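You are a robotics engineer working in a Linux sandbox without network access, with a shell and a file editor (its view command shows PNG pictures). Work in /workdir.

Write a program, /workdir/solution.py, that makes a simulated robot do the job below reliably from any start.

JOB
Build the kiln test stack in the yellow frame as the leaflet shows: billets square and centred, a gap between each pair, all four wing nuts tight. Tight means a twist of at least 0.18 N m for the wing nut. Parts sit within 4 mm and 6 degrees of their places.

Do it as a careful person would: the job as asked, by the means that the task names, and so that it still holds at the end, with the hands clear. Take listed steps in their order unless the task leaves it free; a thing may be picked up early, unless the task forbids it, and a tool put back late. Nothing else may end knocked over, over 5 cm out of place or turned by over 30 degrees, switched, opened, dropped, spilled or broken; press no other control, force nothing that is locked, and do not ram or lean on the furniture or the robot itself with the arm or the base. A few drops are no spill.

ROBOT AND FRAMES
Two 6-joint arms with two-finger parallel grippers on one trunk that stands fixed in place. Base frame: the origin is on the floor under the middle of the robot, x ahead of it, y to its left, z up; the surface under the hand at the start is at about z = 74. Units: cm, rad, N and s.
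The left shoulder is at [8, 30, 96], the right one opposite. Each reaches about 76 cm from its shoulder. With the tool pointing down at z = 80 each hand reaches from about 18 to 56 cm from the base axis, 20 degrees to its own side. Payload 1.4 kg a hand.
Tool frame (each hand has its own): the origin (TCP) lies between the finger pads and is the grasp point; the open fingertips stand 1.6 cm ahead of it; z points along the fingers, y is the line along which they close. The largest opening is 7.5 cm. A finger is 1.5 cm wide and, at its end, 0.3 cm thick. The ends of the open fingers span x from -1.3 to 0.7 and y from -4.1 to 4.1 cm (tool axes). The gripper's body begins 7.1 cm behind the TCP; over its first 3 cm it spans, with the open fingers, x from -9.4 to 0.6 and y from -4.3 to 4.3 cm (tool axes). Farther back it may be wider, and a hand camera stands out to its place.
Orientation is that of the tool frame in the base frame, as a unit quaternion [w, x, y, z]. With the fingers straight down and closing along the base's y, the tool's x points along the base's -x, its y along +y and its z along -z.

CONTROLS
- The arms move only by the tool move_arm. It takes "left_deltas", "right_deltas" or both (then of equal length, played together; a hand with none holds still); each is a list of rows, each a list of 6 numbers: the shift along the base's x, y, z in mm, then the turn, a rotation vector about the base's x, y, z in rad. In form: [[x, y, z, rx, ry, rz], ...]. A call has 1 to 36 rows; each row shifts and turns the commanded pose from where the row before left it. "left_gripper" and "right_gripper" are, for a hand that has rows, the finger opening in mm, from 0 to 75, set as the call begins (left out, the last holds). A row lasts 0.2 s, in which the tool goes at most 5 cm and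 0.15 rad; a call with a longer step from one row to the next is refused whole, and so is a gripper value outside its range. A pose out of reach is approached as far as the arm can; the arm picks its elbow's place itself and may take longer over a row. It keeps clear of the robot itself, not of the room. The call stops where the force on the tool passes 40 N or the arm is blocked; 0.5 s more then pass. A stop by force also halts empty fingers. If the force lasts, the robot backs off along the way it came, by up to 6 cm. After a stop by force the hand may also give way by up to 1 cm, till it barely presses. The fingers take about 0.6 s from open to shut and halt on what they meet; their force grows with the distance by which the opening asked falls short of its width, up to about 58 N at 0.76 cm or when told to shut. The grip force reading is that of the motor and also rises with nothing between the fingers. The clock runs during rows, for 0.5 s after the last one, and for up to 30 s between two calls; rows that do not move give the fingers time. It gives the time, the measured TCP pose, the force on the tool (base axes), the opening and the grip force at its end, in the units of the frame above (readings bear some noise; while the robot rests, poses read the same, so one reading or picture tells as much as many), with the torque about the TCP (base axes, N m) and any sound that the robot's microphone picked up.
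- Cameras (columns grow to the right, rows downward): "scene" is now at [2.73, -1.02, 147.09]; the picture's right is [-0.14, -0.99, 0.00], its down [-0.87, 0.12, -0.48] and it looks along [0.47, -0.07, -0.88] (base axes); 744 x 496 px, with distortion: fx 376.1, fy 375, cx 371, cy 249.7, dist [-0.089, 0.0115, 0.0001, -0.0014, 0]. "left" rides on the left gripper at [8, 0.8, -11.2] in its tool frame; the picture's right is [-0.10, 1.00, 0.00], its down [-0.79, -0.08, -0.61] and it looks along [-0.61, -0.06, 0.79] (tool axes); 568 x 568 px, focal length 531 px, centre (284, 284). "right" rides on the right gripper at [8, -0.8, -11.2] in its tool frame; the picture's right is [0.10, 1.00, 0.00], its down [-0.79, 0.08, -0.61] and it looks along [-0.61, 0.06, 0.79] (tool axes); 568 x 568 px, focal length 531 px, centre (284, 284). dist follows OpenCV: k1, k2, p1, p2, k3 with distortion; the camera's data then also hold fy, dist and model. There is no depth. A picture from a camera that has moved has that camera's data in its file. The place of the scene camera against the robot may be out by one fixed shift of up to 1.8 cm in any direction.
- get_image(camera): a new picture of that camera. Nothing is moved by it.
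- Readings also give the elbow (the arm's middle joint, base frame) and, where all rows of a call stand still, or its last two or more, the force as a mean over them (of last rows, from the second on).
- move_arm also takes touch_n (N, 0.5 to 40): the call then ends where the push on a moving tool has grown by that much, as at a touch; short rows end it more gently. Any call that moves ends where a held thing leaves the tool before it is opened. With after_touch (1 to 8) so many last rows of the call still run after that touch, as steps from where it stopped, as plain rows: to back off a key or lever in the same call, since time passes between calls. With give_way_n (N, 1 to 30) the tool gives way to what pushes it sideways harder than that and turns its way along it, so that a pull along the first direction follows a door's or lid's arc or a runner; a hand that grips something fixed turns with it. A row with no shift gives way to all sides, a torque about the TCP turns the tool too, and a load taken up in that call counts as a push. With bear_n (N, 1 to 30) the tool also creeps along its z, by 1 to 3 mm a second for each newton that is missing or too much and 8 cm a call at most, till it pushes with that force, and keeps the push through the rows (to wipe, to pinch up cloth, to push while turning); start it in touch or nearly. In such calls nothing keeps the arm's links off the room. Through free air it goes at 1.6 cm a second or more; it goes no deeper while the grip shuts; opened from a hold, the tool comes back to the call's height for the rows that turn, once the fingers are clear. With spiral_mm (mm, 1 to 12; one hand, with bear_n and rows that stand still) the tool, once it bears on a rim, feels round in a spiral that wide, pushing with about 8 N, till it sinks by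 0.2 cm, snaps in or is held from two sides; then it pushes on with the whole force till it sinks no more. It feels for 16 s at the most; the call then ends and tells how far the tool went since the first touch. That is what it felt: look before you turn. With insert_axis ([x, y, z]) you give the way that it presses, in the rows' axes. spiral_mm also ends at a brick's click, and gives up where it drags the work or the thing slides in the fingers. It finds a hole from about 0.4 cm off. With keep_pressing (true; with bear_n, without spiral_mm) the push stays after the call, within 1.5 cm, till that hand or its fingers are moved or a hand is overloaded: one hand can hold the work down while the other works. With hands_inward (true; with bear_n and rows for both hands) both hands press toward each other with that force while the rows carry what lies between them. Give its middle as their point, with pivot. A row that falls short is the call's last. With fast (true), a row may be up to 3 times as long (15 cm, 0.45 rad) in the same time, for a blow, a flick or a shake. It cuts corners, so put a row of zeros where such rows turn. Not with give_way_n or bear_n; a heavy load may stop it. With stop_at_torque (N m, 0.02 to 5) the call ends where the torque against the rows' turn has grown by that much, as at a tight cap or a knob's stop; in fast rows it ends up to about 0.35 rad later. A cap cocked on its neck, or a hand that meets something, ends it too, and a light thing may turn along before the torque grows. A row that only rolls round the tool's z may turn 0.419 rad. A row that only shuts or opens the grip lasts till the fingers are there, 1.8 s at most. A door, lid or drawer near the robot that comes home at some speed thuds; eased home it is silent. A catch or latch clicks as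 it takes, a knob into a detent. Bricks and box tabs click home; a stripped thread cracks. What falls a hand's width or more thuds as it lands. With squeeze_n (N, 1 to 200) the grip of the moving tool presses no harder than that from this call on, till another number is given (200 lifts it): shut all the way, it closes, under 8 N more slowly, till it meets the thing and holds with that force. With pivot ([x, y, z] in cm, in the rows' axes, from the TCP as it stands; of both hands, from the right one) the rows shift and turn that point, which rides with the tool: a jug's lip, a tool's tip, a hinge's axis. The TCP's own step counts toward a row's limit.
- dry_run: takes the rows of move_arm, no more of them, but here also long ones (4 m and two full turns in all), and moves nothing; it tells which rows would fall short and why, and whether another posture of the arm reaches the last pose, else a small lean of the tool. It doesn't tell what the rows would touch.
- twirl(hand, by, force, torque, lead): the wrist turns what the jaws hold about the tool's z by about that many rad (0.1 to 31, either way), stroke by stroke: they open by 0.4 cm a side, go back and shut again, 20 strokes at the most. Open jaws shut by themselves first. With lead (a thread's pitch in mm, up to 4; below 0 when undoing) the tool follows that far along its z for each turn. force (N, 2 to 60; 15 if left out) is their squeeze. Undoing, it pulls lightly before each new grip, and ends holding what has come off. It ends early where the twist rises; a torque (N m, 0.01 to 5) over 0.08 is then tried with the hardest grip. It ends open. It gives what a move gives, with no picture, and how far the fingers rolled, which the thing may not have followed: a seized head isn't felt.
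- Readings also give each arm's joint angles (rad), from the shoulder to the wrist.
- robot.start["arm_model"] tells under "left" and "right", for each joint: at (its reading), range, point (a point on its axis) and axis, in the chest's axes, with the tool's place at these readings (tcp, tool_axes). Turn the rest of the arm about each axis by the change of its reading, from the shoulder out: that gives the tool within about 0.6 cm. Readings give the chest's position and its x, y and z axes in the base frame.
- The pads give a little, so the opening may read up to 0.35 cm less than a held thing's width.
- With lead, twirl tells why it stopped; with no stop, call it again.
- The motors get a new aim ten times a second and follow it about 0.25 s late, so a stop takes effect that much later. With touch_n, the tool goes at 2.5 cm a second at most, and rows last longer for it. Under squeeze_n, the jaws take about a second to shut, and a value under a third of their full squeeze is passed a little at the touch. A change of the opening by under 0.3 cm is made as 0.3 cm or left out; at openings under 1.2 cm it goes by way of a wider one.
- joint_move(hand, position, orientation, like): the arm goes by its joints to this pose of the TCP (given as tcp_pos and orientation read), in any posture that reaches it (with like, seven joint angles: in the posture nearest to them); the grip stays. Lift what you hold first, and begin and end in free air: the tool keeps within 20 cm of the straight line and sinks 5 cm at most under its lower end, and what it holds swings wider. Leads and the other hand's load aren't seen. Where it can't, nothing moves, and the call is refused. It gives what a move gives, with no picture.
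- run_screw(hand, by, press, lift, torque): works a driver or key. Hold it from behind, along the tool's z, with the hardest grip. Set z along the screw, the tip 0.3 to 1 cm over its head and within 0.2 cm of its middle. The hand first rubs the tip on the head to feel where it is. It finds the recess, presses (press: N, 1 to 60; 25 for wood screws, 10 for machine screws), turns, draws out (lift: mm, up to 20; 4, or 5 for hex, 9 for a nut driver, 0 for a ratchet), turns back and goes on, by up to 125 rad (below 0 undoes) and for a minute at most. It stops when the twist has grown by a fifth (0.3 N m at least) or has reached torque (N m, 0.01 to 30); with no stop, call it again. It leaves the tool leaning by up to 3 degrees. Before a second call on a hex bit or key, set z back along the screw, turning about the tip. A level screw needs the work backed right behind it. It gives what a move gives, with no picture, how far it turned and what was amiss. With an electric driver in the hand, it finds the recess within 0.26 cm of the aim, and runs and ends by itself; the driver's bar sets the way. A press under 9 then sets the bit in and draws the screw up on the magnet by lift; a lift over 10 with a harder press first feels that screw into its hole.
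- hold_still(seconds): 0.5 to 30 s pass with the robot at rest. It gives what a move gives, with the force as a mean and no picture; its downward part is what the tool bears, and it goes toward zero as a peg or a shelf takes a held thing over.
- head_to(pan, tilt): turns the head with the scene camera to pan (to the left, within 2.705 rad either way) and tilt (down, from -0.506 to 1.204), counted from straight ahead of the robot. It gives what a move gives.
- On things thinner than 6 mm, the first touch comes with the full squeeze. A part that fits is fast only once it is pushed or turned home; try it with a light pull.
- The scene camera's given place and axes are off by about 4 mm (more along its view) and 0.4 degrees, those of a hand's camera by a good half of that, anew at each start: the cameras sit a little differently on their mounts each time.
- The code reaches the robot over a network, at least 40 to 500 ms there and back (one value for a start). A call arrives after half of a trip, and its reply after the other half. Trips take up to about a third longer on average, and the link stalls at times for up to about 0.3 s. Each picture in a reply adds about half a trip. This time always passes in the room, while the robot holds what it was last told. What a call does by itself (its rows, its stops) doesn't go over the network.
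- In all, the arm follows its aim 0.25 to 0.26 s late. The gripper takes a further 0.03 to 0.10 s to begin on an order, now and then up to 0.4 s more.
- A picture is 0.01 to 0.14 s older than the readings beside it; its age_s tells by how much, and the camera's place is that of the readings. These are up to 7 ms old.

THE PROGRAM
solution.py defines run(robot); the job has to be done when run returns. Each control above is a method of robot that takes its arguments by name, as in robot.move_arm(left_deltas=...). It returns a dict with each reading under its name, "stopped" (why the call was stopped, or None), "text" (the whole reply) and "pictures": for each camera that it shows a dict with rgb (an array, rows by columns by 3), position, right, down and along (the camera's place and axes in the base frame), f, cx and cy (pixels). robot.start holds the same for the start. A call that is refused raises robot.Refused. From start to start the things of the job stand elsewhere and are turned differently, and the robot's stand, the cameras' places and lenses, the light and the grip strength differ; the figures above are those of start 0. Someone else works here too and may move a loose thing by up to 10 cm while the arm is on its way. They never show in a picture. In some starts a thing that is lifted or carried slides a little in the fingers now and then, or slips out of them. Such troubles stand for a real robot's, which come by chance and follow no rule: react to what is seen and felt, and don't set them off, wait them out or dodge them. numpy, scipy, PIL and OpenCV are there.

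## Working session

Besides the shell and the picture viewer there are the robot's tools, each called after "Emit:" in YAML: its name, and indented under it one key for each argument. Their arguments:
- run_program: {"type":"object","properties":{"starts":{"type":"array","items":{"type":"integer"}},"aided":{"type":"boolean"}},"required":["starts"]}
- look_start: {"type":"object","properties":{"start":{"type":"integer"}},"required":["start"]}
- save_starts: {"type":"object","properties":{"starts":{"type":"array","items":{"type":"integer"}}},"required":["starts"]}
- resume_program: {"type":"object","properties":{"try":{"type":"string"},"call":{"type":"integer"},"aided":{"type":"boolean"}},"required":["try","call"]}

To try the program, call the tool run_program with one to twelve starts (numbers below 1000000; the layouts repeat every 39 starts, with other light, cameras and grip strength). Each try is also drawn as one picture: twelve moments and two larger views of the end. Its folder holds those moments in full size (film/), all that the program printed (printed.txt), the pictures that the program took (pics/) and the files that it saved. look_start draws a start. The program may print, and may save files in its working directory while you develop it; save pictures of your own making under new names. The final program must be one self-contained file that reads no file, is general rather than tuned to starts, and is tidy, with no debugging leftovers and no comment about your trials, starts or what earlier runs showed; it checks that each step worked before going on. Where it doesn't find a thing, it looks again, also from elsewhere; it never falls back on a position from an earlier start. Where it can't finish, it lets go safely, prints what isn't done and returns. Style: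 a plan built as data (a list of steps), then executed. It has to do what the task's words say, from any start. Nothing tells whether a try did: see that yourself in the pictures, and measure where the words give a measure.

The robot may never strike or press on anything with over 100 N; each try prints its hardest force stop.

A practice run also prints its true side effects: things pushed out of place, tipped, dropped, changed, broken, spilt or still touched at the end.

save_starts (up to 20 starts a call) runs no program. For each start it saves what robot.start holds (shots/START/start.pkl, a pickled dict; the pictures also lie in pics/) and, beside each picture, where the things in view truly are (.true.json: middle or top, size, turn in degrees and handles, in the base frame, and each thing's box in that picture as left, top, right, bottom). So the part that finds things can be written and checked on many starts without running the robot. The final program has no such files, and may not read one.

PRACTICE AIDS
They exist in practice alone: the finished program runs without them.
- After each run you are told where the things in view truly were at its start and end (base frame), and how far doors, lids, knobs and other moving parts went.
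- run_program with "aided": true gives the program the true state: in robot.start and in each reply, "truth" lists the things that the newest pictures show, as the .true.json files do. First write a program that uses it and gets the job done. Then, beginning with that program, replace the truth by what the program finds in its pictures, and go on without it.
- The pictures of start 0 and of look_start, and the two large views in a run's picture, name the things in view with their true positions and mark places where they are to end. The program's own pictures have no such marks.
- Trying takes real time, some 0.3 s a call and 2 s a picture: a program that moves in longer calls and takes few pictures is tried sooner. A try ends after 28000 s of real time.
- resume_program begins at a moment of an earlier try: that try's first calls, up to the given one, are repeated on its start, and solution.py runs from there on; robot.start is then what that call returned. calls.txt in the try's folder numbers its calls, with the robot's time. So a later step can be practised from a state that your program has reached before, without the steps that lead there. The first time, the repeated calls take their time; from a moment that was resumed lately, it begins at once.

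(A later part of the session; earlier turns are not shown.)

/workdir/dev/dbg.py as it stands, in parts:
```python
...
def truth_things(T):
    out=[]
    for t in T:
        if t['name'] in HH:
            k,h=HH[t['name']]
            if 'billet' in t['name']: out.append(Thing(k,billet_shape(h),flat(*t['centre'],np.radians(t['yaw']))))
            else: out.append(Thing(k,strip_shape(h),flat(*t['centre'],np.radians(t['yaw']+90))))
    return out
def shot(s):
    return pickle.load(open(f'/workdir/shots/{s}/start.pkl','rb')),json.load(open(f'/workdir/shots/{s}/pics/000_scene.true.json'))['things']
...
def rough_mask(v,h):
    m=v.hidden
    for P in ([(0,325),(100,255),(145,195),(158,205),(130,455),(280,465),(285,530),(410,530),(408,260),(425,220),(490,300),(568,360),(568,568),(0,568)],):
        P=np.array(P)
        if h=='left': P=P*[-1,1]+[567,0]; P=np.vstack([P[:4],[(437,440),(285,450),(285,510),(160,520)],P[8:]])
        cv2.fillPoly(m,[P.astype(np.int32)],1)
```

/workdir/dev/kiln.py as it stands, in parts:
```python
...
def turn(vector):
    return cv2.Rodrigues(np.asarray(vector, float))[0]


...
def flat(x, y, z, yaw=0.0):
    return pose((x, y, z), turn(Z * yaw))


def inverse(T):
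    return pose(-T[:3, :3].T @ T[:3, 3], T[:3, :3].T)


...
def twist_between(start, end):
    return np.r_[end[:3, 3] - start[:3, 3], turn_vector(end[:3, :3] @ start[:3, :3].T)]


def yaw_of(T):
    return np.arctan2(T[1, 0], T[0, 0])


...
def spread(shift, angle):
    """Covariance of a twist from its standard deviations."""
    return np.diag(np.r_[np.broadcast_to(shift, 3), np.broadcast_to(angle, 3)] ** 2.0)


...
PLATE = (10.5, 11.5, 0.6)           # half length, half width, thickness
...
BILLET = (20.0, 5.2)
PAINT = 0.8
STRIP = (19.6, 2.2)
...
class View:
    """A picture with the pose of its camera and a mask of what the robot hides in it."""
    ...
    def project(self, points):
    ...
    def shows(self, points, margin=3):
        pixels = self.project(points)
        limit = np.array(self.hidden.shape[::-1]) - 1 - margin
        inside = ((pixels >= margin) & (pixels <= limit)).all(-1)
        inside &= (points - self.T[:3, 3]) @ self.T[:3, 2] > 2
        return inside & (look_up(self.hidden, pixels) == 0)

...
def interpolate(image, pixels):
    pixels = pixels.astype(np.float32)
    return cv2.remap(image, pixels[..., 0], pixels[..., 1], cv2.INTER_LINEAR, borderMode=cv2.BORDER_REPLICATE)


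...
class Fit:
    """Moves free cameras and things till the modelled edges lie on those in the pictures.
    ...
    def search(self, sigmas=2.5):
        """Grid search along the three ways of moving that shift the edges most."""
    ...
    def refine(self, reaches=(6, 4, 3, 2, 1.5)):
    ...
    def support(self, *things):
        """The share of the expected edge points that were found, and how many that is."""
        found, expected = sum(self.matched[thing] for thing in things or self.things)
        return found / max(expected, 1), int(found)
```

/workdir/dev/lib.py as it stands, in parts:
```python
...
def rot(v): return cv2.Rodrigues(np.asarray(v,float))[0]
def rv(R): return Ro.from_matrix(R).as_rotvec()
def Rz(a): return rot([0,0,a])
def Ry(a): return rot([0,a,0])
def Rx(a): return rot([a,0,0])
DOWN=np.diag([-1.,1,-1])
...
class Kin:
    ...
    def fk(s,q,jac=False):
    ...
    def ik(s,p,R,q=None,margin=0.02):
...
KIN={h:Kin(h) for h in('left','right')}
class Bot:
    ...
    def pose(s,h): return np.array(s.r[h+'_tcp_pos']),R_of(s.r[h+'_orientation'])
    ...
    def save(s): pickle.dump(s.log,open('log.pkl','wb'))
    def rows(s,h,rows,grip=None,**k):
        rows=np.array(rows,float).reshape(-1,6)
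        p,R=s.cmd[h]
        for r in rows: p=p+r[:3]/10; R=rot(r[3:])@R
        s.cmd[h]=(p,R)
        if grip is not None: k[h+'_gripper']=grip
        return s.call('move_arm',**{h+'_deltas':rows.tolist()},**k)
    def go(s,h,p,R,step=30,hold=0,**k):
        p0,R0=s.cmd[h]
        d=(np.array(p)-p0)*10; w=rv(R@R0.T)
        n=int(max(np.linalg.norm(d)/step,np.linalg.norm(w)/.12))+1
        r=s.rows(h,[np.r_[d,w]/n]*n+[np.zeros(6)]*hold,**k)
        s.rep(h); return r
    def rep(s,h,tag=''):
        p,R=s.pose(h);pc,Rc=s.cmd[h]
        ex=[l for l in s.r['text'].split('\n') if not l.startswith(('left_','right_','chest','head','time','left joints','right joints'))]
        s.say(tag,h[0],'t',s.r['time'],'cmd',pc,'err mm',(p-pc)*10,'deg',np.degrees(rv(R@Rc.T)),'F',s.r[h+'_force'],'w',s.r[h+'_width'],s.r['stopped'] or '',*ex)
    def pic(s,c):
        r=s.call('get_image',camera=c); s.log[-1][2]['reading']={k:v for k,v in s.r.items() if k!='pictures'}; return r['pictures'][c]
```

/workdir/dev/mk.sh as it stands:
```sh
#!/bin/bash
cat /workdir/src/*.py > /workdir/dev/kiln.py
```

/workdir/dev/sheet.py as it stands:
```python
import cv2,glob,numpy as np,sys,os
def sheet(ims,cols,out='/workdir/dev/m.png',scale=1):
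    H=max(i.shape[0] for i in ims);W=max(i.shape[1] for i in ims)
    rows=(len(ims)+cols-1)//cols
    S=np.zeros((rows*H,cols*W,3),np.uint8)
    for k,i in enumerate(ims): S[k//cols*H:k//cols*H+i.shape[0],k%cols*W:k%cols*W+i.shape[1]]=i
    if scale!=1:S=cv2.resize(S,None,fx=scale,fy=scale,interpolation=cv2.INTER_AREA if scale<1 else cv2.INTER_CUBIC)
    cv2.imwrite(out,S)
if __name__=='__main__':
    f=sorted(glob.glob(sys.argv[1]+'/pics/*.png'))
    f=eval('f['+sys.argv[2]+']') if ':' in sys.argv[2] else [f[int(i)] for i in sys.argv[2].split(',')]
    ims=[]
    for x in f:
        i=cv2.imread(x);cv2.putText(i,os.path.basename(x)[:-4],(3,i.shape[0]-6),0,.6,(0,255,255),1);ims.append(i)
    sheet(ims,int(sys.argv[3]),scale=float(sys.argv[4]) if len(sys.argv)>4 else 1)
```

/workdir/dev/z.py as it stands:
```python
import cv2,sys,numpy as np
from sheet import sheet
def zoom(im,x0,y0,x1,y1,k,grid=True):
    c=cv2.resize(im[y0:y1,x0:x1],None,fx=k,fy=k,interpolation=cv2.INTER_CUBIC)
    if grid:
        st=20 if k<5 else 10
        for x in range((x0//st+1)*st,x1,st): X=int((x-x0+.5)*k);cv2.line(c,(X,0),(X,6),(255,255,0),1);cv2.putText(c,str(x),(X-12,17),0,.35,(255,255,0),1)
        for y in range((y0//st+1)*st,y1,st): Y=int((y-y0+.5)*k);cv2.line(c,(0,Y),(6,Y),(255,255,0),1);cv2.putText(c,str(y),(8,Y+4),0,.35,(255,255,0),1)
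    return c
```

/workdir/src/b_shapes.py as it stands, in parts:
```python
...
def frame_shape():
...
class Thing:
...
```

View /workdir/dev/m.png

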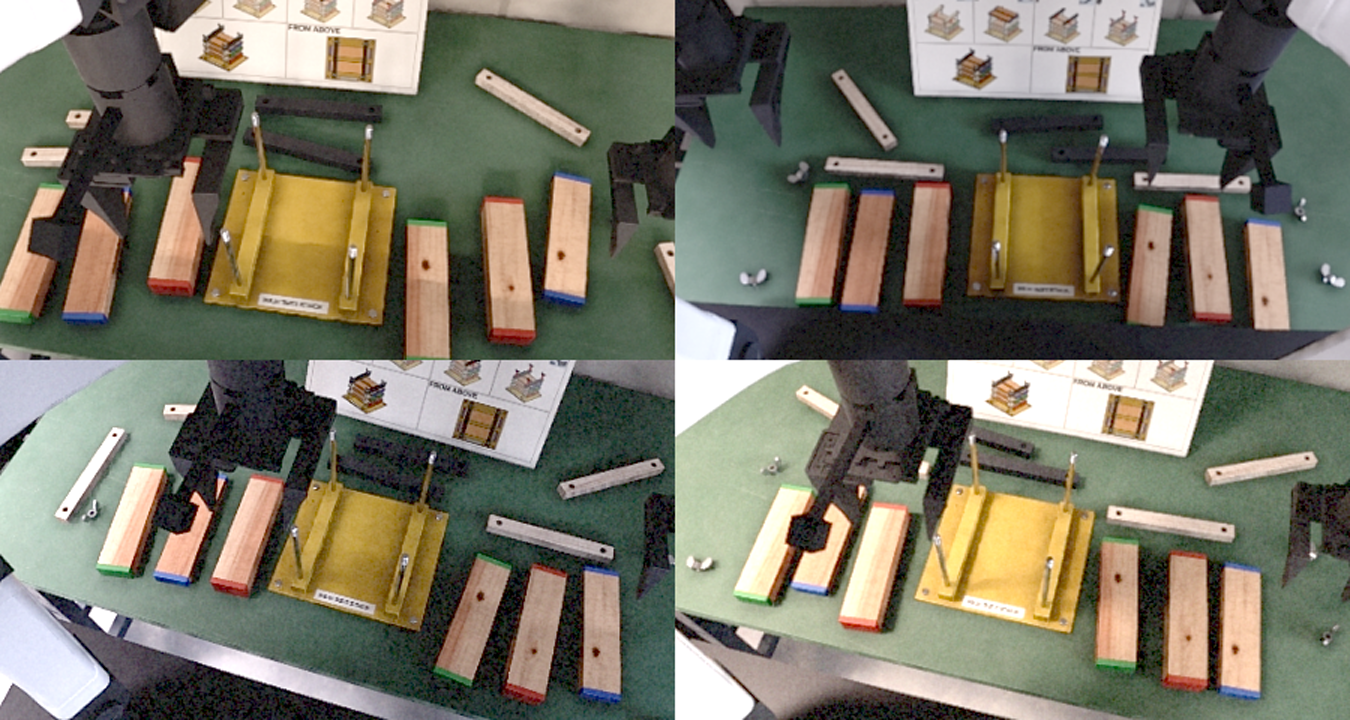

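```bash
cd /workdir/src; cat > d_finding.py <<'E'
# ---------------------------------------------------------------- finding things by colour

def between(value, low, high, soft=0.05):
    return np.clip(np.minimum(value - low, high - value) / (2 * soft) + 0.5, 0, 1)


def materials(view):
    """For each material a picture of how much each pixel looks like it, from 0 to 1."""
    tone = np.log(cv2.GaussianBlur(view.rgb, (0, 0), 0.9) + 4)
    light, red, blue = tone[..., 1], tone[..., 0] - tone[..., 1], tone[..., 2] - tone[..., 1]
    table = (red < -0.15) & (blue < -0.05) & (blue > -0.42) & (view.hidden == 0)
    if table.sum() > 2000:
        light = light - np.median(light[table])
        table_blue = np.median(blue[table])
    else:
        light, table_blue = light - np.median(light) + 0.3, -0.2
    return {
        "table": between(red, -2, -0.11) * between(blue, -0.5, 0.0),
        "yellow": between(red, 0.1, 0.7) * between(blue, -5, -0.68),
        "wood": between(red, 0.15, 0.72) * between(blue, -0.62, -0.11) * between(light, -0.3, 5),
        "red": between(red - 0.5 * np.abs(blue), 0.6, 5),
        "green": between(red, -3, -0.2) * between(blue - table_blue, -2, -0.15),
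        "blue": between(red, -3, 0.05) * between(blue, 0.33, 5),
        "sticker": between(red, 0.0, 0.27) * between(blue, -0.2, 0.08) * between(light, 0.3, 5, 0.15),
        "bar": between(red, -0.11, 0.3) * between(blue, -0.05, 0.45) * between(light, -5, -0.15, 0.15),
    }


def patterns(kind):
    """Patches (material, weight, x, y, length, width) that make up a thing's top face."""
    if kind == "frame":
        length, width = 2 * PLATE[0], 2 * PLATE[1]
        return [("yellow", 1.0, 0, 0, length, width)] + [
            ("yellow", -0.25, x, y, dx, dy) for s in (-1, 1)
            for x, y, dx, dy in ((s * (length / 2 + 1.5), 0, 2, width), (0, s * (width / 2 + 1.5), length, 2))]
    if kind in ("sticker", "bar"):
        length, width = STRIP
        return [(kind, 1.0, 0, 0, length, width - 0.4)] + [
            patch for s in (-1, 1) for patch in ((kind, -0.4, 0, s * (width / 2 + 1.8), length, 1.0),
                                                 (kind, -0.1, s * (length / 2 + 1.0), 0, 1.5, width))]
    length, width = BILLET
    return [("wood", 0.5, 0, 0, length - 2, width - 0.4)] + [
        (kind, 0.35, s * (length / 2 - PAINT / 2), 0, PAINT, width - 0.6) for s in (-1, 1)]


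def candidates(view, kind, top, area, count, yaws, cell=0.25):
    """Likely places (score, x, y, yaw) of a thing whose top face lies level at height top.

    area is (x, y, radius). The picture is warped to a plan view for each yaw and the
    thing's patches are summed over it."""
    looks = materials(view)
    size = 2 * int((area[2] + 14) / cell) + 1
    line = (np.arange(size) - size // 2) * cell
    gx, gy = np.meshgrid(line, line)
    ground = np.dstack([gx + area[0], gy + area[1], np.full_like(gx, top)])
    pixels, seen = view.project(ground), view.shows(ground, 0)
    parts = patterns(kind)
    plans = {name: np.where(seen, interpolate(looks[name].astype(np.float32), pixels), np.float32(0.3))
             for name in {part[0] for part in parts}}
    best, best_yaw = np.full((size, size), -1, np.float32), np.zeros((size, size))
    for yaw in yaws:
        warp = cv2.getRotationMatrix2D((size // 2, size // 2), np.degrees(yaw), 1)
        turned = {name: cv2.warpAffine(plan, warp, (size, size)) for name, plan in plans.items()}
        score = np.zeros((size, size), np.float32)
        for name, weight, x, y, length, width in parts:
            mean = cv2.blur(turned[name], (int(length / cell) | 1, int(width / cell) | 1))
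            score += weight * np.roll(mean, (-round(y / cell), -round(x / cell)), (0, 1))
        score = cv2.warpAffine(score, warp, (size, size), flags=cv2.WARP_INVERSE_MAP | cv2.INTER_LINEAR)
        best_yaw[score > best] = yaw
        best = np.maximum(best, score)
    best[np.hypot(gx, gy) > area[2]] = -1
    found = []
    for _ in range(count):
        at = np.unravel_index(best.argmax(), best.shape)
        x, y, yaw = gx[at], gy[at], best_yaw[at]
        found.append((float(best[at]), x + area[0], y + area[1], yaw))
        along, across = (gx - x) * np.cos(yaw) + (gy - y) * np.sin(yaw), (gy - y) * np.cos(yaw) - (gx - x) * np.sin(yaw)
        best[(np.abs(along) < 14) & (np.abs(across) < (2.2 if kind in ("sticker", "bar") else 4.5))] = -1
    return found


E
../dev/mk.sh; cd ../dev; cat > t4.py <<'E'
from dbg import *
FR={}
for s in range(39):
    S,tr=shot(s); v=View(S['pictures']['scene']); th=truth_things(tr)
    Fit([v],th,{v:spread(1,.01)}).search().refine()
    c=candidates(v,'frame',74.6,(40,0,30),1,np.radians(np.arange(-40,41,2)),.5)[0]
    F=Thing('frame',frame_shape(),flat(c[1],c[2],74,c[3]))
    f=Fit([v],[F],{F:spread([.7,.7,0],[0,0,.04])},th).search().refine()
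    FR[s]=(F.T[0,3],F.T[1,3],yaw_of(F.T))
    far=sorted([(min(np.hypot(t['centre'][0]-6,t['centre'][1]-y) for y in(-30,30)),t['name'][:7],t['centre'][:2],t['yaw']) for t in tr])[::-1][:2]
    print(s,'%.2f'%c[0],'F %.1f %.1f %.1f'%(F.T[0,3],F.T[1,3],np.degrees(yaw_of(F.T))),'%.2f'%f.support()[0],*['%.0f %s %s %.0f'%x for x in far])
pickle.dump(FR,open('FR.pkl','wb'))
E
python3 t4.py
```

```text
0 0.90 F 38.0 -10.0 -0.2 0.91 60 clamp b [60.6, -4.3] -3 60 drilled [65.3, 19.7] -108
1 0.90 F 38.0 -15.0 -0.1 0.91 56 drilled [60.7, 16.8] -12 54 clamp b [57.7, -15.0] 0
2 0.89 F 43.0 10.0 0.0 0.88 67 drilled [72.0, -21.5] -33 63 clamp b [66.3, 11.6] -178
3 0.87 F 48.0 -5.0 -0.1 0.89 70 clamp b [70.4, -1.8] 173 67 drilled [72.9, 28.2] -133
4 0.83 F 33.1 -5.0 -0.1 0.86 54 clamp b [54.0, -5.2] 6 50 drilled [56.0, 27.9] 129
5 0.88 F 43.0 10.0 0.0 0.89 63 drilled [68.8, -26.7] -146 62 clamp b [63.0, 6.9] -1
6 0.86 F 43.0 -5.0 -0.1 0.89 59 clamp b [63.4, -17.5] -1 57 clamp b [56.6, -2.9] 0
7 0.91 F 43.0 -15.0 -0.0 0.90 68 drilled [70.9, -51.0] 20 58 clamp b [63.2, -21.2] -2
8 0.87 F 43.0 -20.0 -0.1 0.88 68 drilled [69.7, -54.2] 70 59 clamp b [64.1, -19.5] 7
9 0.89 F 38.0 -15.0 -0.0 0.89 62 drilled [65.4, 13.1] -43 55 clamp b [60.9, -22.8] -179
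10 0.88 F 33.0 -5.0 -0.2 0.92 56 clamp b [54.3, 1.4] -9 49 drilled [53.9, -22.3] -175
11 0.69 F 43.0 -0.0 -0.2 0.72 63 clamp b [62.2, -2.6] -3 58 drilled [63.5, 22.3] -176
12 0.89 F 48.0 -5.0 -0.1 0.88 72 drilled [77.7, 27.6] 32 67 clamp b [67.3, 2.4] 3
13 0.88 F 38.0 -10.0 -0.0 0.89 57 clamp b [59.3, -9.3] -2 54 drilled [60.1, -35.0] -4
14 0.90 F 43.0 -10.0 0.0 0.89 63 drilled [69.1, 27.3] -27 59 clamp b [61.6, -9.2] 179
15 0.89 F 48.0 -15.0 0.0 0.89 73 clamp b [77.9, 16.3] 163 63 drilled [67.0, 13.4] 5
16 0.89 F 38.0 -15.0 0.0 0.91 64 drilled [66.6, -49.3] -156 57 drilled [62.5, 20.2] -10
17 0.91 F 33.0 -15.0 -0.0 0.92 56 drilled [58.8, -47.8] 39 50 drilled [53.8, 15.6] 1
18 0.83 F 38.0 -0.1 -0.1 0.85 57 drilled [63.3, -30.9] 164 55 drilled [58.0, 48.8] 147
19 0.88 F 38.0 -10.0 -0.1 0.88 55 clamp b [57.7, -10.3] 1 55 drilled [46.7, -66.4] 77
20 0.87 F 48.0 -10.0 -0.1 0.83 66 clamp b [66.5, 2.8] -146 66 drilled [71.1, -21.0] -5
21 0.87 F 43.0 10.0 -0.0 0.88 63 drilled [68.8, -27.5] -154 59 drilled [63.3, 45.3] 157
22 0.92 F 33.0 -10.0 -0.0 0.92 50 clamp b [52.9, -12.5] -1 50 drilled [55.3, -37.6] 28
23 0.86 F 48.0 -10.1 -0.0 0.85 65 clamp b [67.9, -9.7] 1 62 drilled [66.5, -43.9] 7
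24 0.89 F 43.0 -5.0 -0.1 0.95 61 clamp b [63.4, -9.8] -6 59 drilled [64.8, 32.3] 5
25 0.90 F 38.0 -20.0 -0.1 0.92 59 clamp b [60.1, -5.9] -4 53 drilled [57.9, 17.4] 171
26 0.85 F 48.0 -5.0 -0.1 0.93 70 drilled [75.8, -36.4] -178 63 clamp b [67.4, -13.9] 0
27 0.89 F 38.0 -0.0 -0.0 0.94 60 clamp b [58.6, -0.7] -3 56 clamp b [53.2, -0.2] 2
28 0.84 F 33.0 -5.0 -0.0 0.83 55 clamp b [54.5, -4.0] 12 48 clamp b [46.4, -3.5] 1
29 0.91 F 38.0 -10.0 -0.1 0.89 56 drilled [60.5, -43.8] 23 54 clamp b [53.0, -2.9] -3
30 0.91 F 33.0 -5.0 -0.1 0.91 53 drilled [59.4, 28.8] -99 53 drilled [58.5, -36.1] 31
31 0.89 F 43.0 -15.0 -0.1 0.91 64 clamp b [66.8, -9.4] 0 61 drilled [64.7, 13.4] 80
32 0.89 F 43.0 -15.1 -0.0 0.91 61 drilled [64.2, 12.3] 175 59 clamp b [64.7, -22.6] 2
33 0.89 F 43.0 -10.0 0.0 0.89 63 clamp b [66.1, -11.8] -3 57 drilled [62.5, -38.6] 15
34 0.90 F 38.0 -10.0 -0.0 0.91 60 clamp b [60.0, -3.0] 170 52 drilled [57.9, -26.3] -178
35 0.81 F 38.0 5.0 -0.0 0.87 62 clamp b [59.8, -0.2] -175 61 drilled [66.1, -21.5] -109
36 0.89 F 38.0 -10.0 -0.0 0.89 61 clamp b [59.5, -1.5] 175 55 drilled [59.2, -44.1] -157
37 0.89 F 48.0 -5.0 0.0 0.91 71 clamp b [70.4, -0.4] -176 65 drilled [71.3, 30.1] -42
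38 0.89 F 38.0 5.0 0.0 0.94 60 drilled [64.6, 43.7] 71 57 clamp b [60.1, 13.3] -11
```

```bash
cd /workdir; cat > solution.py <<'E'
import sys; sys.path.insert(0,'/workdir/dev')
from lib import *
import os,re
def run(robot):
    b=Bot(robot); s=int(re.search(r'start(\d+)',os.getcwd()).group(1))
    F=pickle.load(open('/workdir/dev/FR.pkl','rb'))[s%39]
    rng=np.random.default_rng(s)
    def park(h):
        sg=1 if h=='left' else -1
        b.go(h,[28,sg*34,98],DOWN,step=45); b.go(h,[24,sg*48,98],Rz(sg*.8)@DOWN,step=45); b.go(h,[8,sg*55,98],Rz(sg*1.5)@DOWN,step=45)
    for h in('left','right'): park(h)
    b.pic('scene')
    for h in('left','right'):
        sg=1 if h=='left' else -1
        b.go(h,[24,sg*48,98],Rz(sg*.8)@DOWN,step=45); b.go(h,[30,sg*25,98],DOWN,step=45)
        n=0
        while n<22:
            yaw=-sg*rng.uniform(-.6,1.9); t=rng.uniform(-.2,.55); ro=rng.uniform(-.3,.3)
            R=Rz(yaw)@Ry(-t)@Rx(ro)@DOWN
            look=R@np.array([-.42,0,.9]); z=rng.uniform(95,100)
            cam=R@np.array([8,0,-11.2]); aim=np.array([F[0],F[1],78])+np.r_[rng.uniform(-5,5,2),0]
            c=aim+look*(z+cam[2]-78)/look[2]; p=c-cam
            p0,R0=b.cmd[h]; ok=p[0]>20 and c[0]>14; q=b.q(h)
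            for a in np.linspace(0.1,1,10):
                q,e=KIN[h].ik(p0+a*(p-p0),rot(rv(R@R0.T)*a)@R0,q,.06); ok&=e<.01
            if not ok: continue
            b.go(h,p,R,step=45,hold=1); b.pic(h); n+=1
        b.go(h,[F[0]-4,F[1]+sg*2,96],DOWN,step=45)
        for w in(75,55,40,22,10,0):
            b.rows(h,np.zeros((4,6)),grip=w); b.rep(h); b.pic(h)
        b.rows(h,np.zeros((3,6)),grip=75)
        park(h)
    if s==0:
        b.go('right',[24,-48,98],Rz(-.8)@DOWN,step=45);b.go('right',[30,-25,98],DOWN,step=45);b.go('right',[36,-2,97],DOWN,grip=0)
        b.go('left',[24,48,98],Rz(.8)@DOWN,step=45);b.go('left',[30,30,98],DOWN,step=45)
        b.go('left',[36,19,105],Rz(-1.57)@Ry(-1.15)@DOWN); b.pic('left'); b.pic('scene')
        b.go('left',[36,19,112],Rz(-1.57)@Ry(-1.15)@DOWN); b.pic('left')
        b.go('left',[36,12,100],Rz(-1.57)@Ry(-1.15)@DOWN); b.pic('left')
        b.go('left',[36,19,105],Rz(-1.57)@Ry(-1.15)@DOWN)
        b.go('right',[36,-2,97],Rz(-1.)@DOWN,grip=40); b.pic('left')
        b.go('right',[36,-8,97],Rz(1.57)@DOWN,grip=75); b.pic('left')
    b.save()
E
```

```text
(no output)
```

Emit:
run_program:
  starts: [0,4]

```text
start 0: the program ran to its end; ended at 197 s after 150 calls; force stops 0; side effects: none; picture: runs/008_start0/film.png
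truly, at the start (base frame, cm): red-ended billet middle [32.0, 7.5, 75.5], turned 10.0 degrees; red-ended billet middle [34.4, -36.1, 75.5], turned 1.0 degrees; drilled sticker middle [48.9, 15.4, 74.8], turned -2.0 degrees; drilled sticker middle [51.6, -31.9, 74.8], turned -158.0 degrees; green-ended billet middle [31.9, -26.4, 75.2], turned -2.0 degrees; green-ended billet middle [33.9, 25.5, 75.2], turned 12.0 degrees; drilled sticker middle [65.3, 19.7, 74.8], turned -108.0 degrees; drilled sticker middle [61.2, -32.6, 74.8], turned -2.0 degrees; blue-ended billet middle [35.0, 16.1, 74.9], turned 0.0 degrees; blue-ended billet middle [37.5, -46.1, 74.9], turned 3.0 degrees; clamp bar middle [53.5, -10.7, 74.9], turned 3.0 degrees; clamp bar middle [60.6, -4.3, 74.9], turned -3.0 degrees; wing nut middle [27.3, 35.6, 74.8], turned -12.0 degrees; wing nut middle [52.9, 36.2, 74.8], turned -112.0 degrees; wing nut middle [24.2, -54.9, 74.8], turned 59.0 degrees; wing nut middle [38.5, -52.4, 75.1], turned -8.0 degrees
truly, at the end (base frame, cm): red-ended billet middle [32.0, 7.5, 75.5], turned 10.0 degrees; red-ended billet middle [34.4, -36.1, 75.5], turned 1.0 degrees; drilled sticker middle [48.9, 15.4, 74.8], turned -2.0 degrees; drilled sticker middle [51.6, -31.9, 74.8], turned -158.0 degrees; green-ended billet middle [31.9, -26.4, 75.2], turned -2.0 degrees; green-ended billet middle [33.9, 25.5, 75.2], turned 12.0 degrees; drilled sticker middle [65.3, 19.7, 74.8], turned -108.0 degrees; drilled sticker middle [61.2, -32.6, 74.8], turned -2.0 degrees; blue-ended billet middle [35.0, 16.1, 74.9], turned 0.0 degrees; blue-ended billet middle [37.5, -46.1, 74.9], turned 3.0 degrees; clamp bar middle [53.5, -10.7, 74.9], turned 3.0 degrees; clamp bar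 middle [60.6, -4.3, 74.9], turned -3.0 degrees; wing nut middle [27.3, 35.6, 74.8], turned -12.0 degrees; wing nut middle [52.9, 36.2, 74.8], turned -112.0 degrees; wing nut middle [24.2, -54.9, 74.8], turned 59.0 degrees; wing nut middle [38.5, -52.4, 75.1], turned -8.0 degrees

start 4: the program ran to its end; ended at 188 s after 133 calls; force stops 0; side effects: none; picture: runs/008_start4/film.png
truly, at the start (base frame, cm): red-ended billet middle [30.0, 13.1, 75.5], turned 2.0 degrees; red-ended billet middle [29.8, -29.8, 75.5], turned -1.0 degrees; drilled sticker middle [43.5, 22.1, 74.8], turned -2.0 degrees; drilled sticker middle [43.4, -29.6, 74.8], turned 1.0 degrees; green-ended billet middle [27.8, -21.0, 75.2], turned -9.0 degrees; green-ended billet middle [29.5, 29.5, 75.2], turned 3.0 degrees; drilled sticker middle [56.0, 27.9, 74.8], turned 129.0 degrees; blue-ended billet middle [29.0, 22.2, 74.9], turned 0.0 degrees; blue-ended billet middle [26.6, -39.6, 74.9], turned -5.0 degrees; clamp bar middle [48.0, -15.7, 74.9], turned -178.0 degrees; clamp bar middle [54.0, -5.2, 74.9], turned 6.0 degrees; wing nut middle [23.3, 39.8, 74.8], turned 103.0 degrees; wing nut middle [42.1, 36.6, 74.8], turned 152.0 degrees; wing nut middle [27.6, -50.6, 74.8], turned 41.0 degrees; wing nut middle [39.0, -47.6, 75.1], turned -8.0 degrees
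truly, at the end (base frame, cm): red-ended billet middle [30.0, 13.1, 75.5], turned 2.0 degrees; red-ended billet middle [29.8, -29.8, 75.5], turned -1.0 degrees; drilled sticker middle [43.5, 22.1, 74.8], turned -2.0 degrees; drilled sticker middle [43.4, -29.6, 74.8], turned 1.0 degrees; green-ended billet middle [27.8, -21.0, 75.2], turned -9.0 degrees; green-ended billet middle [29.5, 29.5, 75.2], turned 3.0 degrees; drilled sticker middle [56.0, 27.9, 74.8], turned 129.0 degrees; drilled sticker middle [61.4, -36.7, 74.8], turned 47.0 degrees; blue-ended billet middle [29.0, 22.2, 74.9], turned 0.0 degrees; blue-ended billet middle [26.6, -39.6, 74.9], turned -5.0 degrees; clamp bar middle [48.0, -15.7, 74.9], turned -178.0 degrees; clamp bar middle [54.0, -5.2, 74.9], turned 6.0 degrees; wing nut middle [23.3, 39.8, 74.8], turned 103.0 degrees; wing nut middle [42.1, 36.6, 74.8], turned 152.0 degrees; wing nut middle [27.6, -50.6, 74.8], turned 41.0 degrees; wing nut middle [39.0, -47.6, 75.1], turned -8.0 degrees
```

```bash
cd /workdir; ls runs; grep -h "reach\|stop" runs/00[89]*/log.txt runs/01*/log.txt | cut -c1-260 | head; R=$(ls -d runs/*_start0 | tail -1); python3 dev/sheet.py $R -- 3 2>/dev/null; python3 dev/sheet.py $R -6,-4,-3,-2,-1,-7 3
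```

```text
002_start1
004_start0
005_start0
006_start0
007_start0
008_start0
008_start4
 l t 72.8 cmd [33.98 -7.99 96.  ] err mm [11.37 38.25  7.5 ] deg [ -3.8   -5.42 -19.24] F [0.3, -0.8, 0.1] w 7.5  left hand out of reach, approached as far as the arm can: row 14 (row 14: joint 4 at its end (1 is at the shoulder); short by 1.3 cm and 0.122 rad
 l t 185.5 cmd [ 36.  19. 105.] err mm [ -3.8  59.7 -14.7] deg [ 7.85 -4.5   5.09] F [0.0, -0.2, -1.3] w 7.5  left hand out of reach, approached as far as the arm can: row 13 (row 13: joint 4 at its end (1 is at the shoulder); short by 0.4 cm and 0.052 rad)
 l t 186.6 cmd [ 36.  19. 112.] err mm [ -2.3  59.6 -81.9] deg [ 7.92 -4.79  5.09] F [-0.9, 0.2, -0.6] w 7.5  left hand out of reach, approached as far as the arm can: row 1 (row 1: joint 4 at its end (1 is at the shoulder); short by 2.0 cm and 0.0 rad)grep: runs/01*/log.txt: No such file or directory
```

View /workdir/dev/m.png

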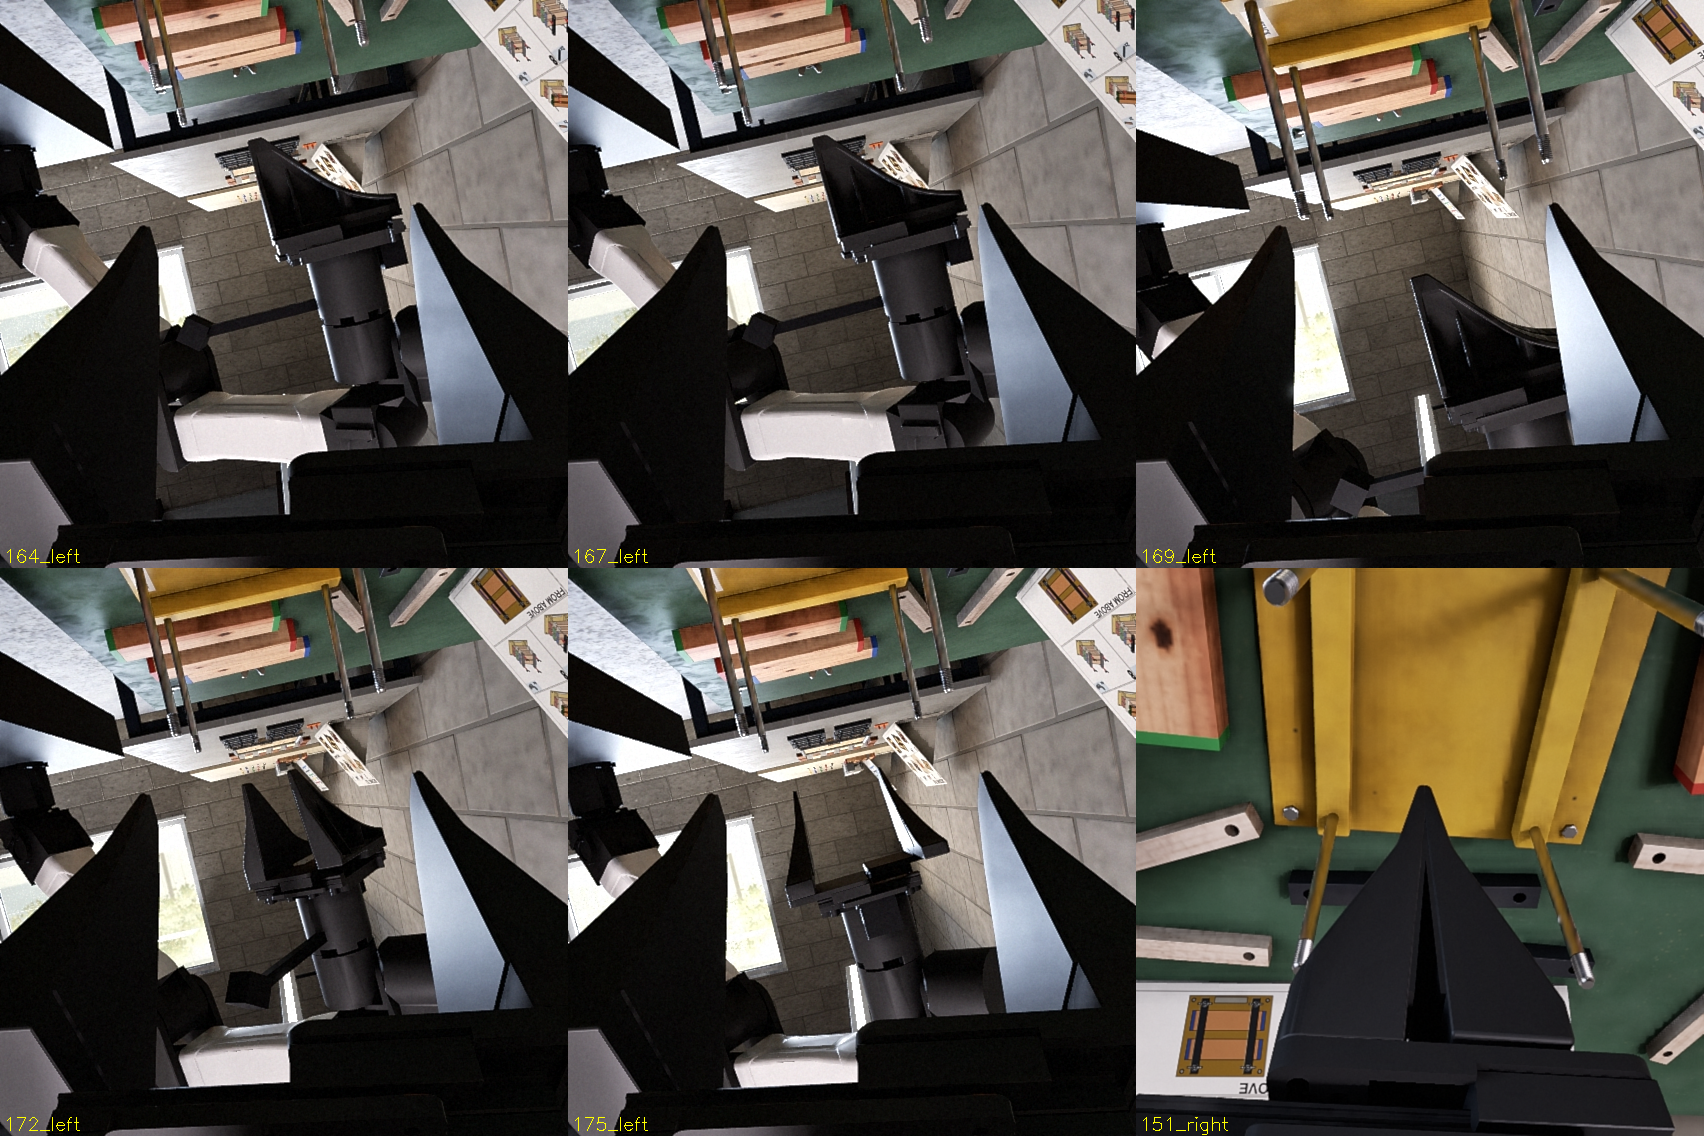

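```bash
cd /workdir/dev; cat > t5.py <<'E'
from dbg import *
J=[0,1,3,4,5,6]
for s,F0 in((0,(38,-10)),(4,(33,-5))):
    L=pickle.load(open(f'../runs/008_start{s}/log.pkl','rb')); S,tr=shot(s)
    F=Thing('frame',frame_shape(),flat(*F0,74,0)); things=truth_things(tr); out=[];V=[]
    for n,k,r,c in L:
        if n!='get_image' or k['camera']=='scene': continue
        h=k['camera']; rd=r['reading']
        if rd[h+'_width']<7.3 or sum(o[0]==h for o in out)>=23: continue
        v=View(r['pictures'][h]); rough_mask(v,h); T0=v.T.copy()
        f=Fit([v],[F]+things,{v:spread(.4,.05)}).search().refine()
        V.append(v); out.append([h,np.array(rd[h+'_joint angles'])[J],T0,None,None,f.support()[0],c[h]])
    for i in range(2):
        Fit(V[::2],things,{t:spread([.04,.04,0],[0,0,.006]) for t in things},[F],10).refine((2,1.5))
        for v,o in zip(V,out):
            f=Fit([v],[F]+things,{v:spread(.4,.05)}).refine((3,2,1.5)); o[3]=v.T.copy(); o[4]=f.covariance; o[5]=f.support()[0]
    pickle.dump(out,open(f'cal{s}.pkl','wb'))
    print(np.array([o[5] for o in out]))
E
python3 t5.py; cat > t6.py <<'E'
from dbg import *
from lib import KIN
from scipy.optimize import least_squares
import sys
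for s in(0,4):
  D=pickle.load(open(f'cal{s}.pkl','rb'))
  for h in('left','right'):
    k=KIN[h]; d=[o for o in D if o[0]==h and o[5]>.7]
    M=inverse(pose(*k.fk(d[0][1])))@d[0][2]
    tw=np.array([twist_between(o[2]@inverse(M),o[3]@inverse(M)) for o in d])
    print(s,h,len(d),'TCP err mm',tw[:,:3].mean(0)*10,tw[:,:3].std(0)*10,'deg',np.degrees(tw[:,3:].mean(0)),np.degrees(tw[:,3:].std(0)))
    def model(x,o,use):
        q=o[1]; p,R,Jm,P=k.fk(q,True)
        com=p+R@[-4.4,0,-11]; A=Jm[3:].T
        g=np.array([np.cross(com-P[i],-Z)@A[i] for i in range(6)])/30
        qc,_=k.ik(*o[6],q)
        dq=x[:6]+('g' in use)*x[12:18]*g+('b' in use)*x[18:24]*np.tanh((qc-q)/.003)+('s' in use)*x[30:36]*(q-k.q0)
        T=pose(*k.fk(q+dq))@inverse(pose(p,R))@o[2]
        T=T@pose(x[6:9],turn(x[9:12]))
        if 'B' in use: T=pose(x[24:27],turn(x[27:30]))@T
        return T
    for use in('','g','gB','gBb','gBs'):
        def res(x): return np.r_[np.concatenate([twist_between(model(x,o,use)@inverse(M),o[3]@inverse(M))*[10,10,10,200,200,200] for o in d]),x/np.r_[[.05]*6,[.3]*3,[.01]*3,[.05]*6,[.02]*6,[.5]*3,[.02]*3,[.02]*6]*.5]
        r=least_squares(res,np.zeros(36),max_nfev=6); e=r.fun[:6*len(d)].reshape(-1,6); x=r.x
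        print('  %4s'%use,'res mm',e[:,:3].std(0),'deg',np.degrees(e[:,3:].std(0)/200),'off',np.degrees(x[:6]),*(['g',np.degrees(x[12:18])] if use=='g' else ['B',x[24:27],np.degrees(x[27:30])] if use=='gB' else ['b',np.degrees(x[18:24])] if 'b' in use else ['s',x[30:36]*100] if 's' in use else ['mount',x[6:9]]))
E
python3 t6.py
```

```text
[0.94 0.95 0.95 0.93 0.95 0.61 0.93 0.92 0.86 0.92 0.93 0.95 0.95 0.73 0.74 0.91 0.94 0.73 0.71 0.95 0.95 0.95 0.92 0.96 0.92 0.93 0.97 0.89 0.91 0.95 0.95 0.94 0.96
 0.92 0.89 0.95 0.95 0.93 0.92 0.9  0.95 0.96 0.88 0.91 0.96 0.97]
[0.85 0.87 0.84 0.85 0.85 0.87 0.89 0.84 0.88 0.85 0.88 0.89 0.83 0.85 0.88 0.84 0.85 0.86 0.87 0.89 0.84 0.87 0.85 0.87 0.88 0.89 0.9  0.88 0.92 0.83 0.91 0.91 0.9
 0.9  0.86 0.93 0.88 0.88 0.91 0.91 0.92 0.89 0.92 0.91 0.84 0.91]
0 left 22 TCP err mm [-5.73 -2.5   6.79] [3.76 3.23 2.39] deg [-2.44 -1.51  1.07] [0.67 0.56 0.2 ]
       res mm [2.45 2.3  2.89] deg [0.26 0.33 0.18] off [ 0.74 -1.52  2.11 -3.32 -0.52  1.56] mount [-0.26  0.06 -0.9 ]
     g res mm [2.34 2.06 2.28] deg [0.34 0.25 0.19] off [ 0.81 -4.49  1.4  -2.74 -0.56  1.67] g [-0.    2.09  0.71 -2.2   7.38 -0.02]
    gB res mm [2.21 0.71 1.85] deg [0.2  0.15 0.19] off [ 0.14 -0.41  0.06 -2.21 -1.27  0.66] B [-0.1   0.98 -0.52] [ 0.67 -0.51  0.78]
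   gBb res mm [2.05 0.71 1.8 ] deg [0.19 0.18 0.19] off [ 0.46 -0.48  0.52 -2.51 -1.18  0.64] b [-0.15 -0.02 -0.05 -0.13  0.08 -0.09]
   gBs res mm [2.22 0.69 1.84] deg [0.19 0.15 0.19] off [ 0.13 -0.53  0.11 -2.13 -1.25  0.68] s [ 0.21  0.33  0.36  0.74 -0.61 -0.03]
0 right 23 TCP err mm [-1.12 -3.32 -1.84] [1.05 2.29 2.02] deg [ 0.77  2.27 -0.15] [0.73 0.31 0.31]
       res mm [0.87 1.4  1.65] deg [0.14 0.12 0.15] off [-1.19  0.75 -0.19  1.24 -1.87 -0.91] mount [-0.14  0.12  0.02]
     g res mm [0.73 1.13 1.03] deg [0.19 0.12 0.14] off [-1.18  1.14 -4.77  1.58 -1.79 -0.91] g [-0.   -0.24  4.75 -2.04 -4.3   0.02]
    gB res mm [0.43 0.61 0.35] deg [0.09 0.07 0.14] off [-2.53 -0.3   1.24  0.94 -2.39 -0.4 ] B [ 1.05 -0.99 -0.22] [-0.38 -0.68  1.82]
   gBb res mm [0.35 0.41 0.29] deg [0.08 0.07 0.09] off [-2.44 -0.33  1.38  1.01 -2.44 -0.4 ] b [-0.2  -0.04 -0.01 -0.   -0.01 -0.02]
   gBs res mm [0.42 0.6  0.32] deg [0.08 0.06 0.12] off [-2.56 -0.07  0.79  1.15 -2.41 -0.41] s [-0.46  0.11  0.76 -0.12 -0.66  0.01]
4 left 23 TCP err mm [-1.45 -3.61 -0.53] [2.22 1.04 1.92] deg [-1.17  0.1   1.96] [0.28 0.18 0.25]
       res mm [0.47 0.73 1.32] deg [0.16 0.17 0.17] off [-0.24 -0.24  0.91 -1.08 -0.77  1.89] mount [-0.15  0.3   0.05]
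     g res mm [0.54 0.67 0.63] deg [0.12 0.1  0.15] off [-0.12 -1.68  2.24 -1.28 -0.61  1.97] g [ 0.    0.99 -1.24  2.19  0.46  0.02]
    gB res mm [0.55 0.56 0.29] deg [0.07 0.07 0.13] off [-1.11 -0.7   1.11 -0.9  -1.03  2.01] B [ 0.48  0.41 -0.27] [ 0.1  -0.59 -0.9 ]
   gBb res mm [0.4  0.37 0.28] deg [0.07 0.07 0.08] off [-1.19 -0.66  0.78 -0.95 -1.03  2.04] b [-0.14 -0.03 -0.    0.    0.01 -0.03]
   gBs res mm [0.52 0.56 0.32] deg [0.06 0.06 0.11] off [-1.13 -0.37  0.56 -0.75 -1.07  1.99] s [-0.53  0.01  0.05 -0.39 -0.98 -0.06]
4 right 23 TCP err mm [-2.67  2.79  2.92] [1.43 1.2  1.87] deg [ 1.4  -0.22 -0.22] [0.14 0.6  0.2 ]
       res mm [0.64 0.74 1.51] deg [0.11 0.24 0.14] off [-0.13 -0.87  1.74 -1.92 -1.44  0.26] mount [ 0.1   0.5  -0.47]
     g res mm [0.6  0.73 0.58] deg [0.17 0.15 0.14] off [-0.05 -2.75  2.85 -1.56 -1.36  0.28] g [ 0.    1.62 -1.63  3.19  3.8   0.04]
    gB res mm [0.41 0.56 0.3 ] deg [0.07 0.08 0.12] off [-0.96 -0.16 -0.41 -0.71 -1.79 -0.31] B [ 0.31 -0.54 -0.26] [-0.23 -0.61  0.37]
   gBb res mm [0.37 0.35 0.29] deg [0.07 0.08 0.08] off [-1.09  0.   -0.39 -0.82 -1.81 -0.32] b [-0.14 -0.01 -0.01  0.02 -0.02 -0.01]
   gBs res mm [0.41 0.57 0.29] deg [0.07 0.08 0.1 ] off [-1.09 -0.13 -0.45 -0.7  -1.78 -0.29] s [-0.33 -0.36 -0.05 -0.17 -1.1   0.08]
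```

```bash
cd /workdir/dev; cat > t7.py <<'E'
from dbg import *
from z import zoom
L=pickle.load(open('../runs/008_start0/log.pkl','rb'))
P=[(k['camera'],r['pictures'][k['camera']],r['reading']) for n,k,r,c in L if n=='get_image']
R=[p for p in P if p[0]=='right'][22:28]
print([p[2]['right_width'] for p in R])
g=lambda im:np.clip(255*(im[...,::-1]/255.)**.55*1.15,0,255).astype(np.uint8)
ims=[zoom(g(R[i][1]['rgb']),0,180,568,568,1) for i in(0,2,3,5)]
lp=P[-5][1]; 
ims+= [zoom(g(lp['rgb']),160,110,460,400,2)[:388,:568],zoom(g(P[-1][1]['rgb']),180,150,460,400,2)[:388]]
sheet(ims,3)
rd=P[-5][2]; v=View(lp); T=pose(rd['right_tcp_pos'],Rotation.from_quat(np.roll(rd['right_orientation'],-1)).as_matrix())
E
python3 t7.py
```

```text
[7.5, 5.5, 4.0, 2.21, 0.99, 0.0]
```

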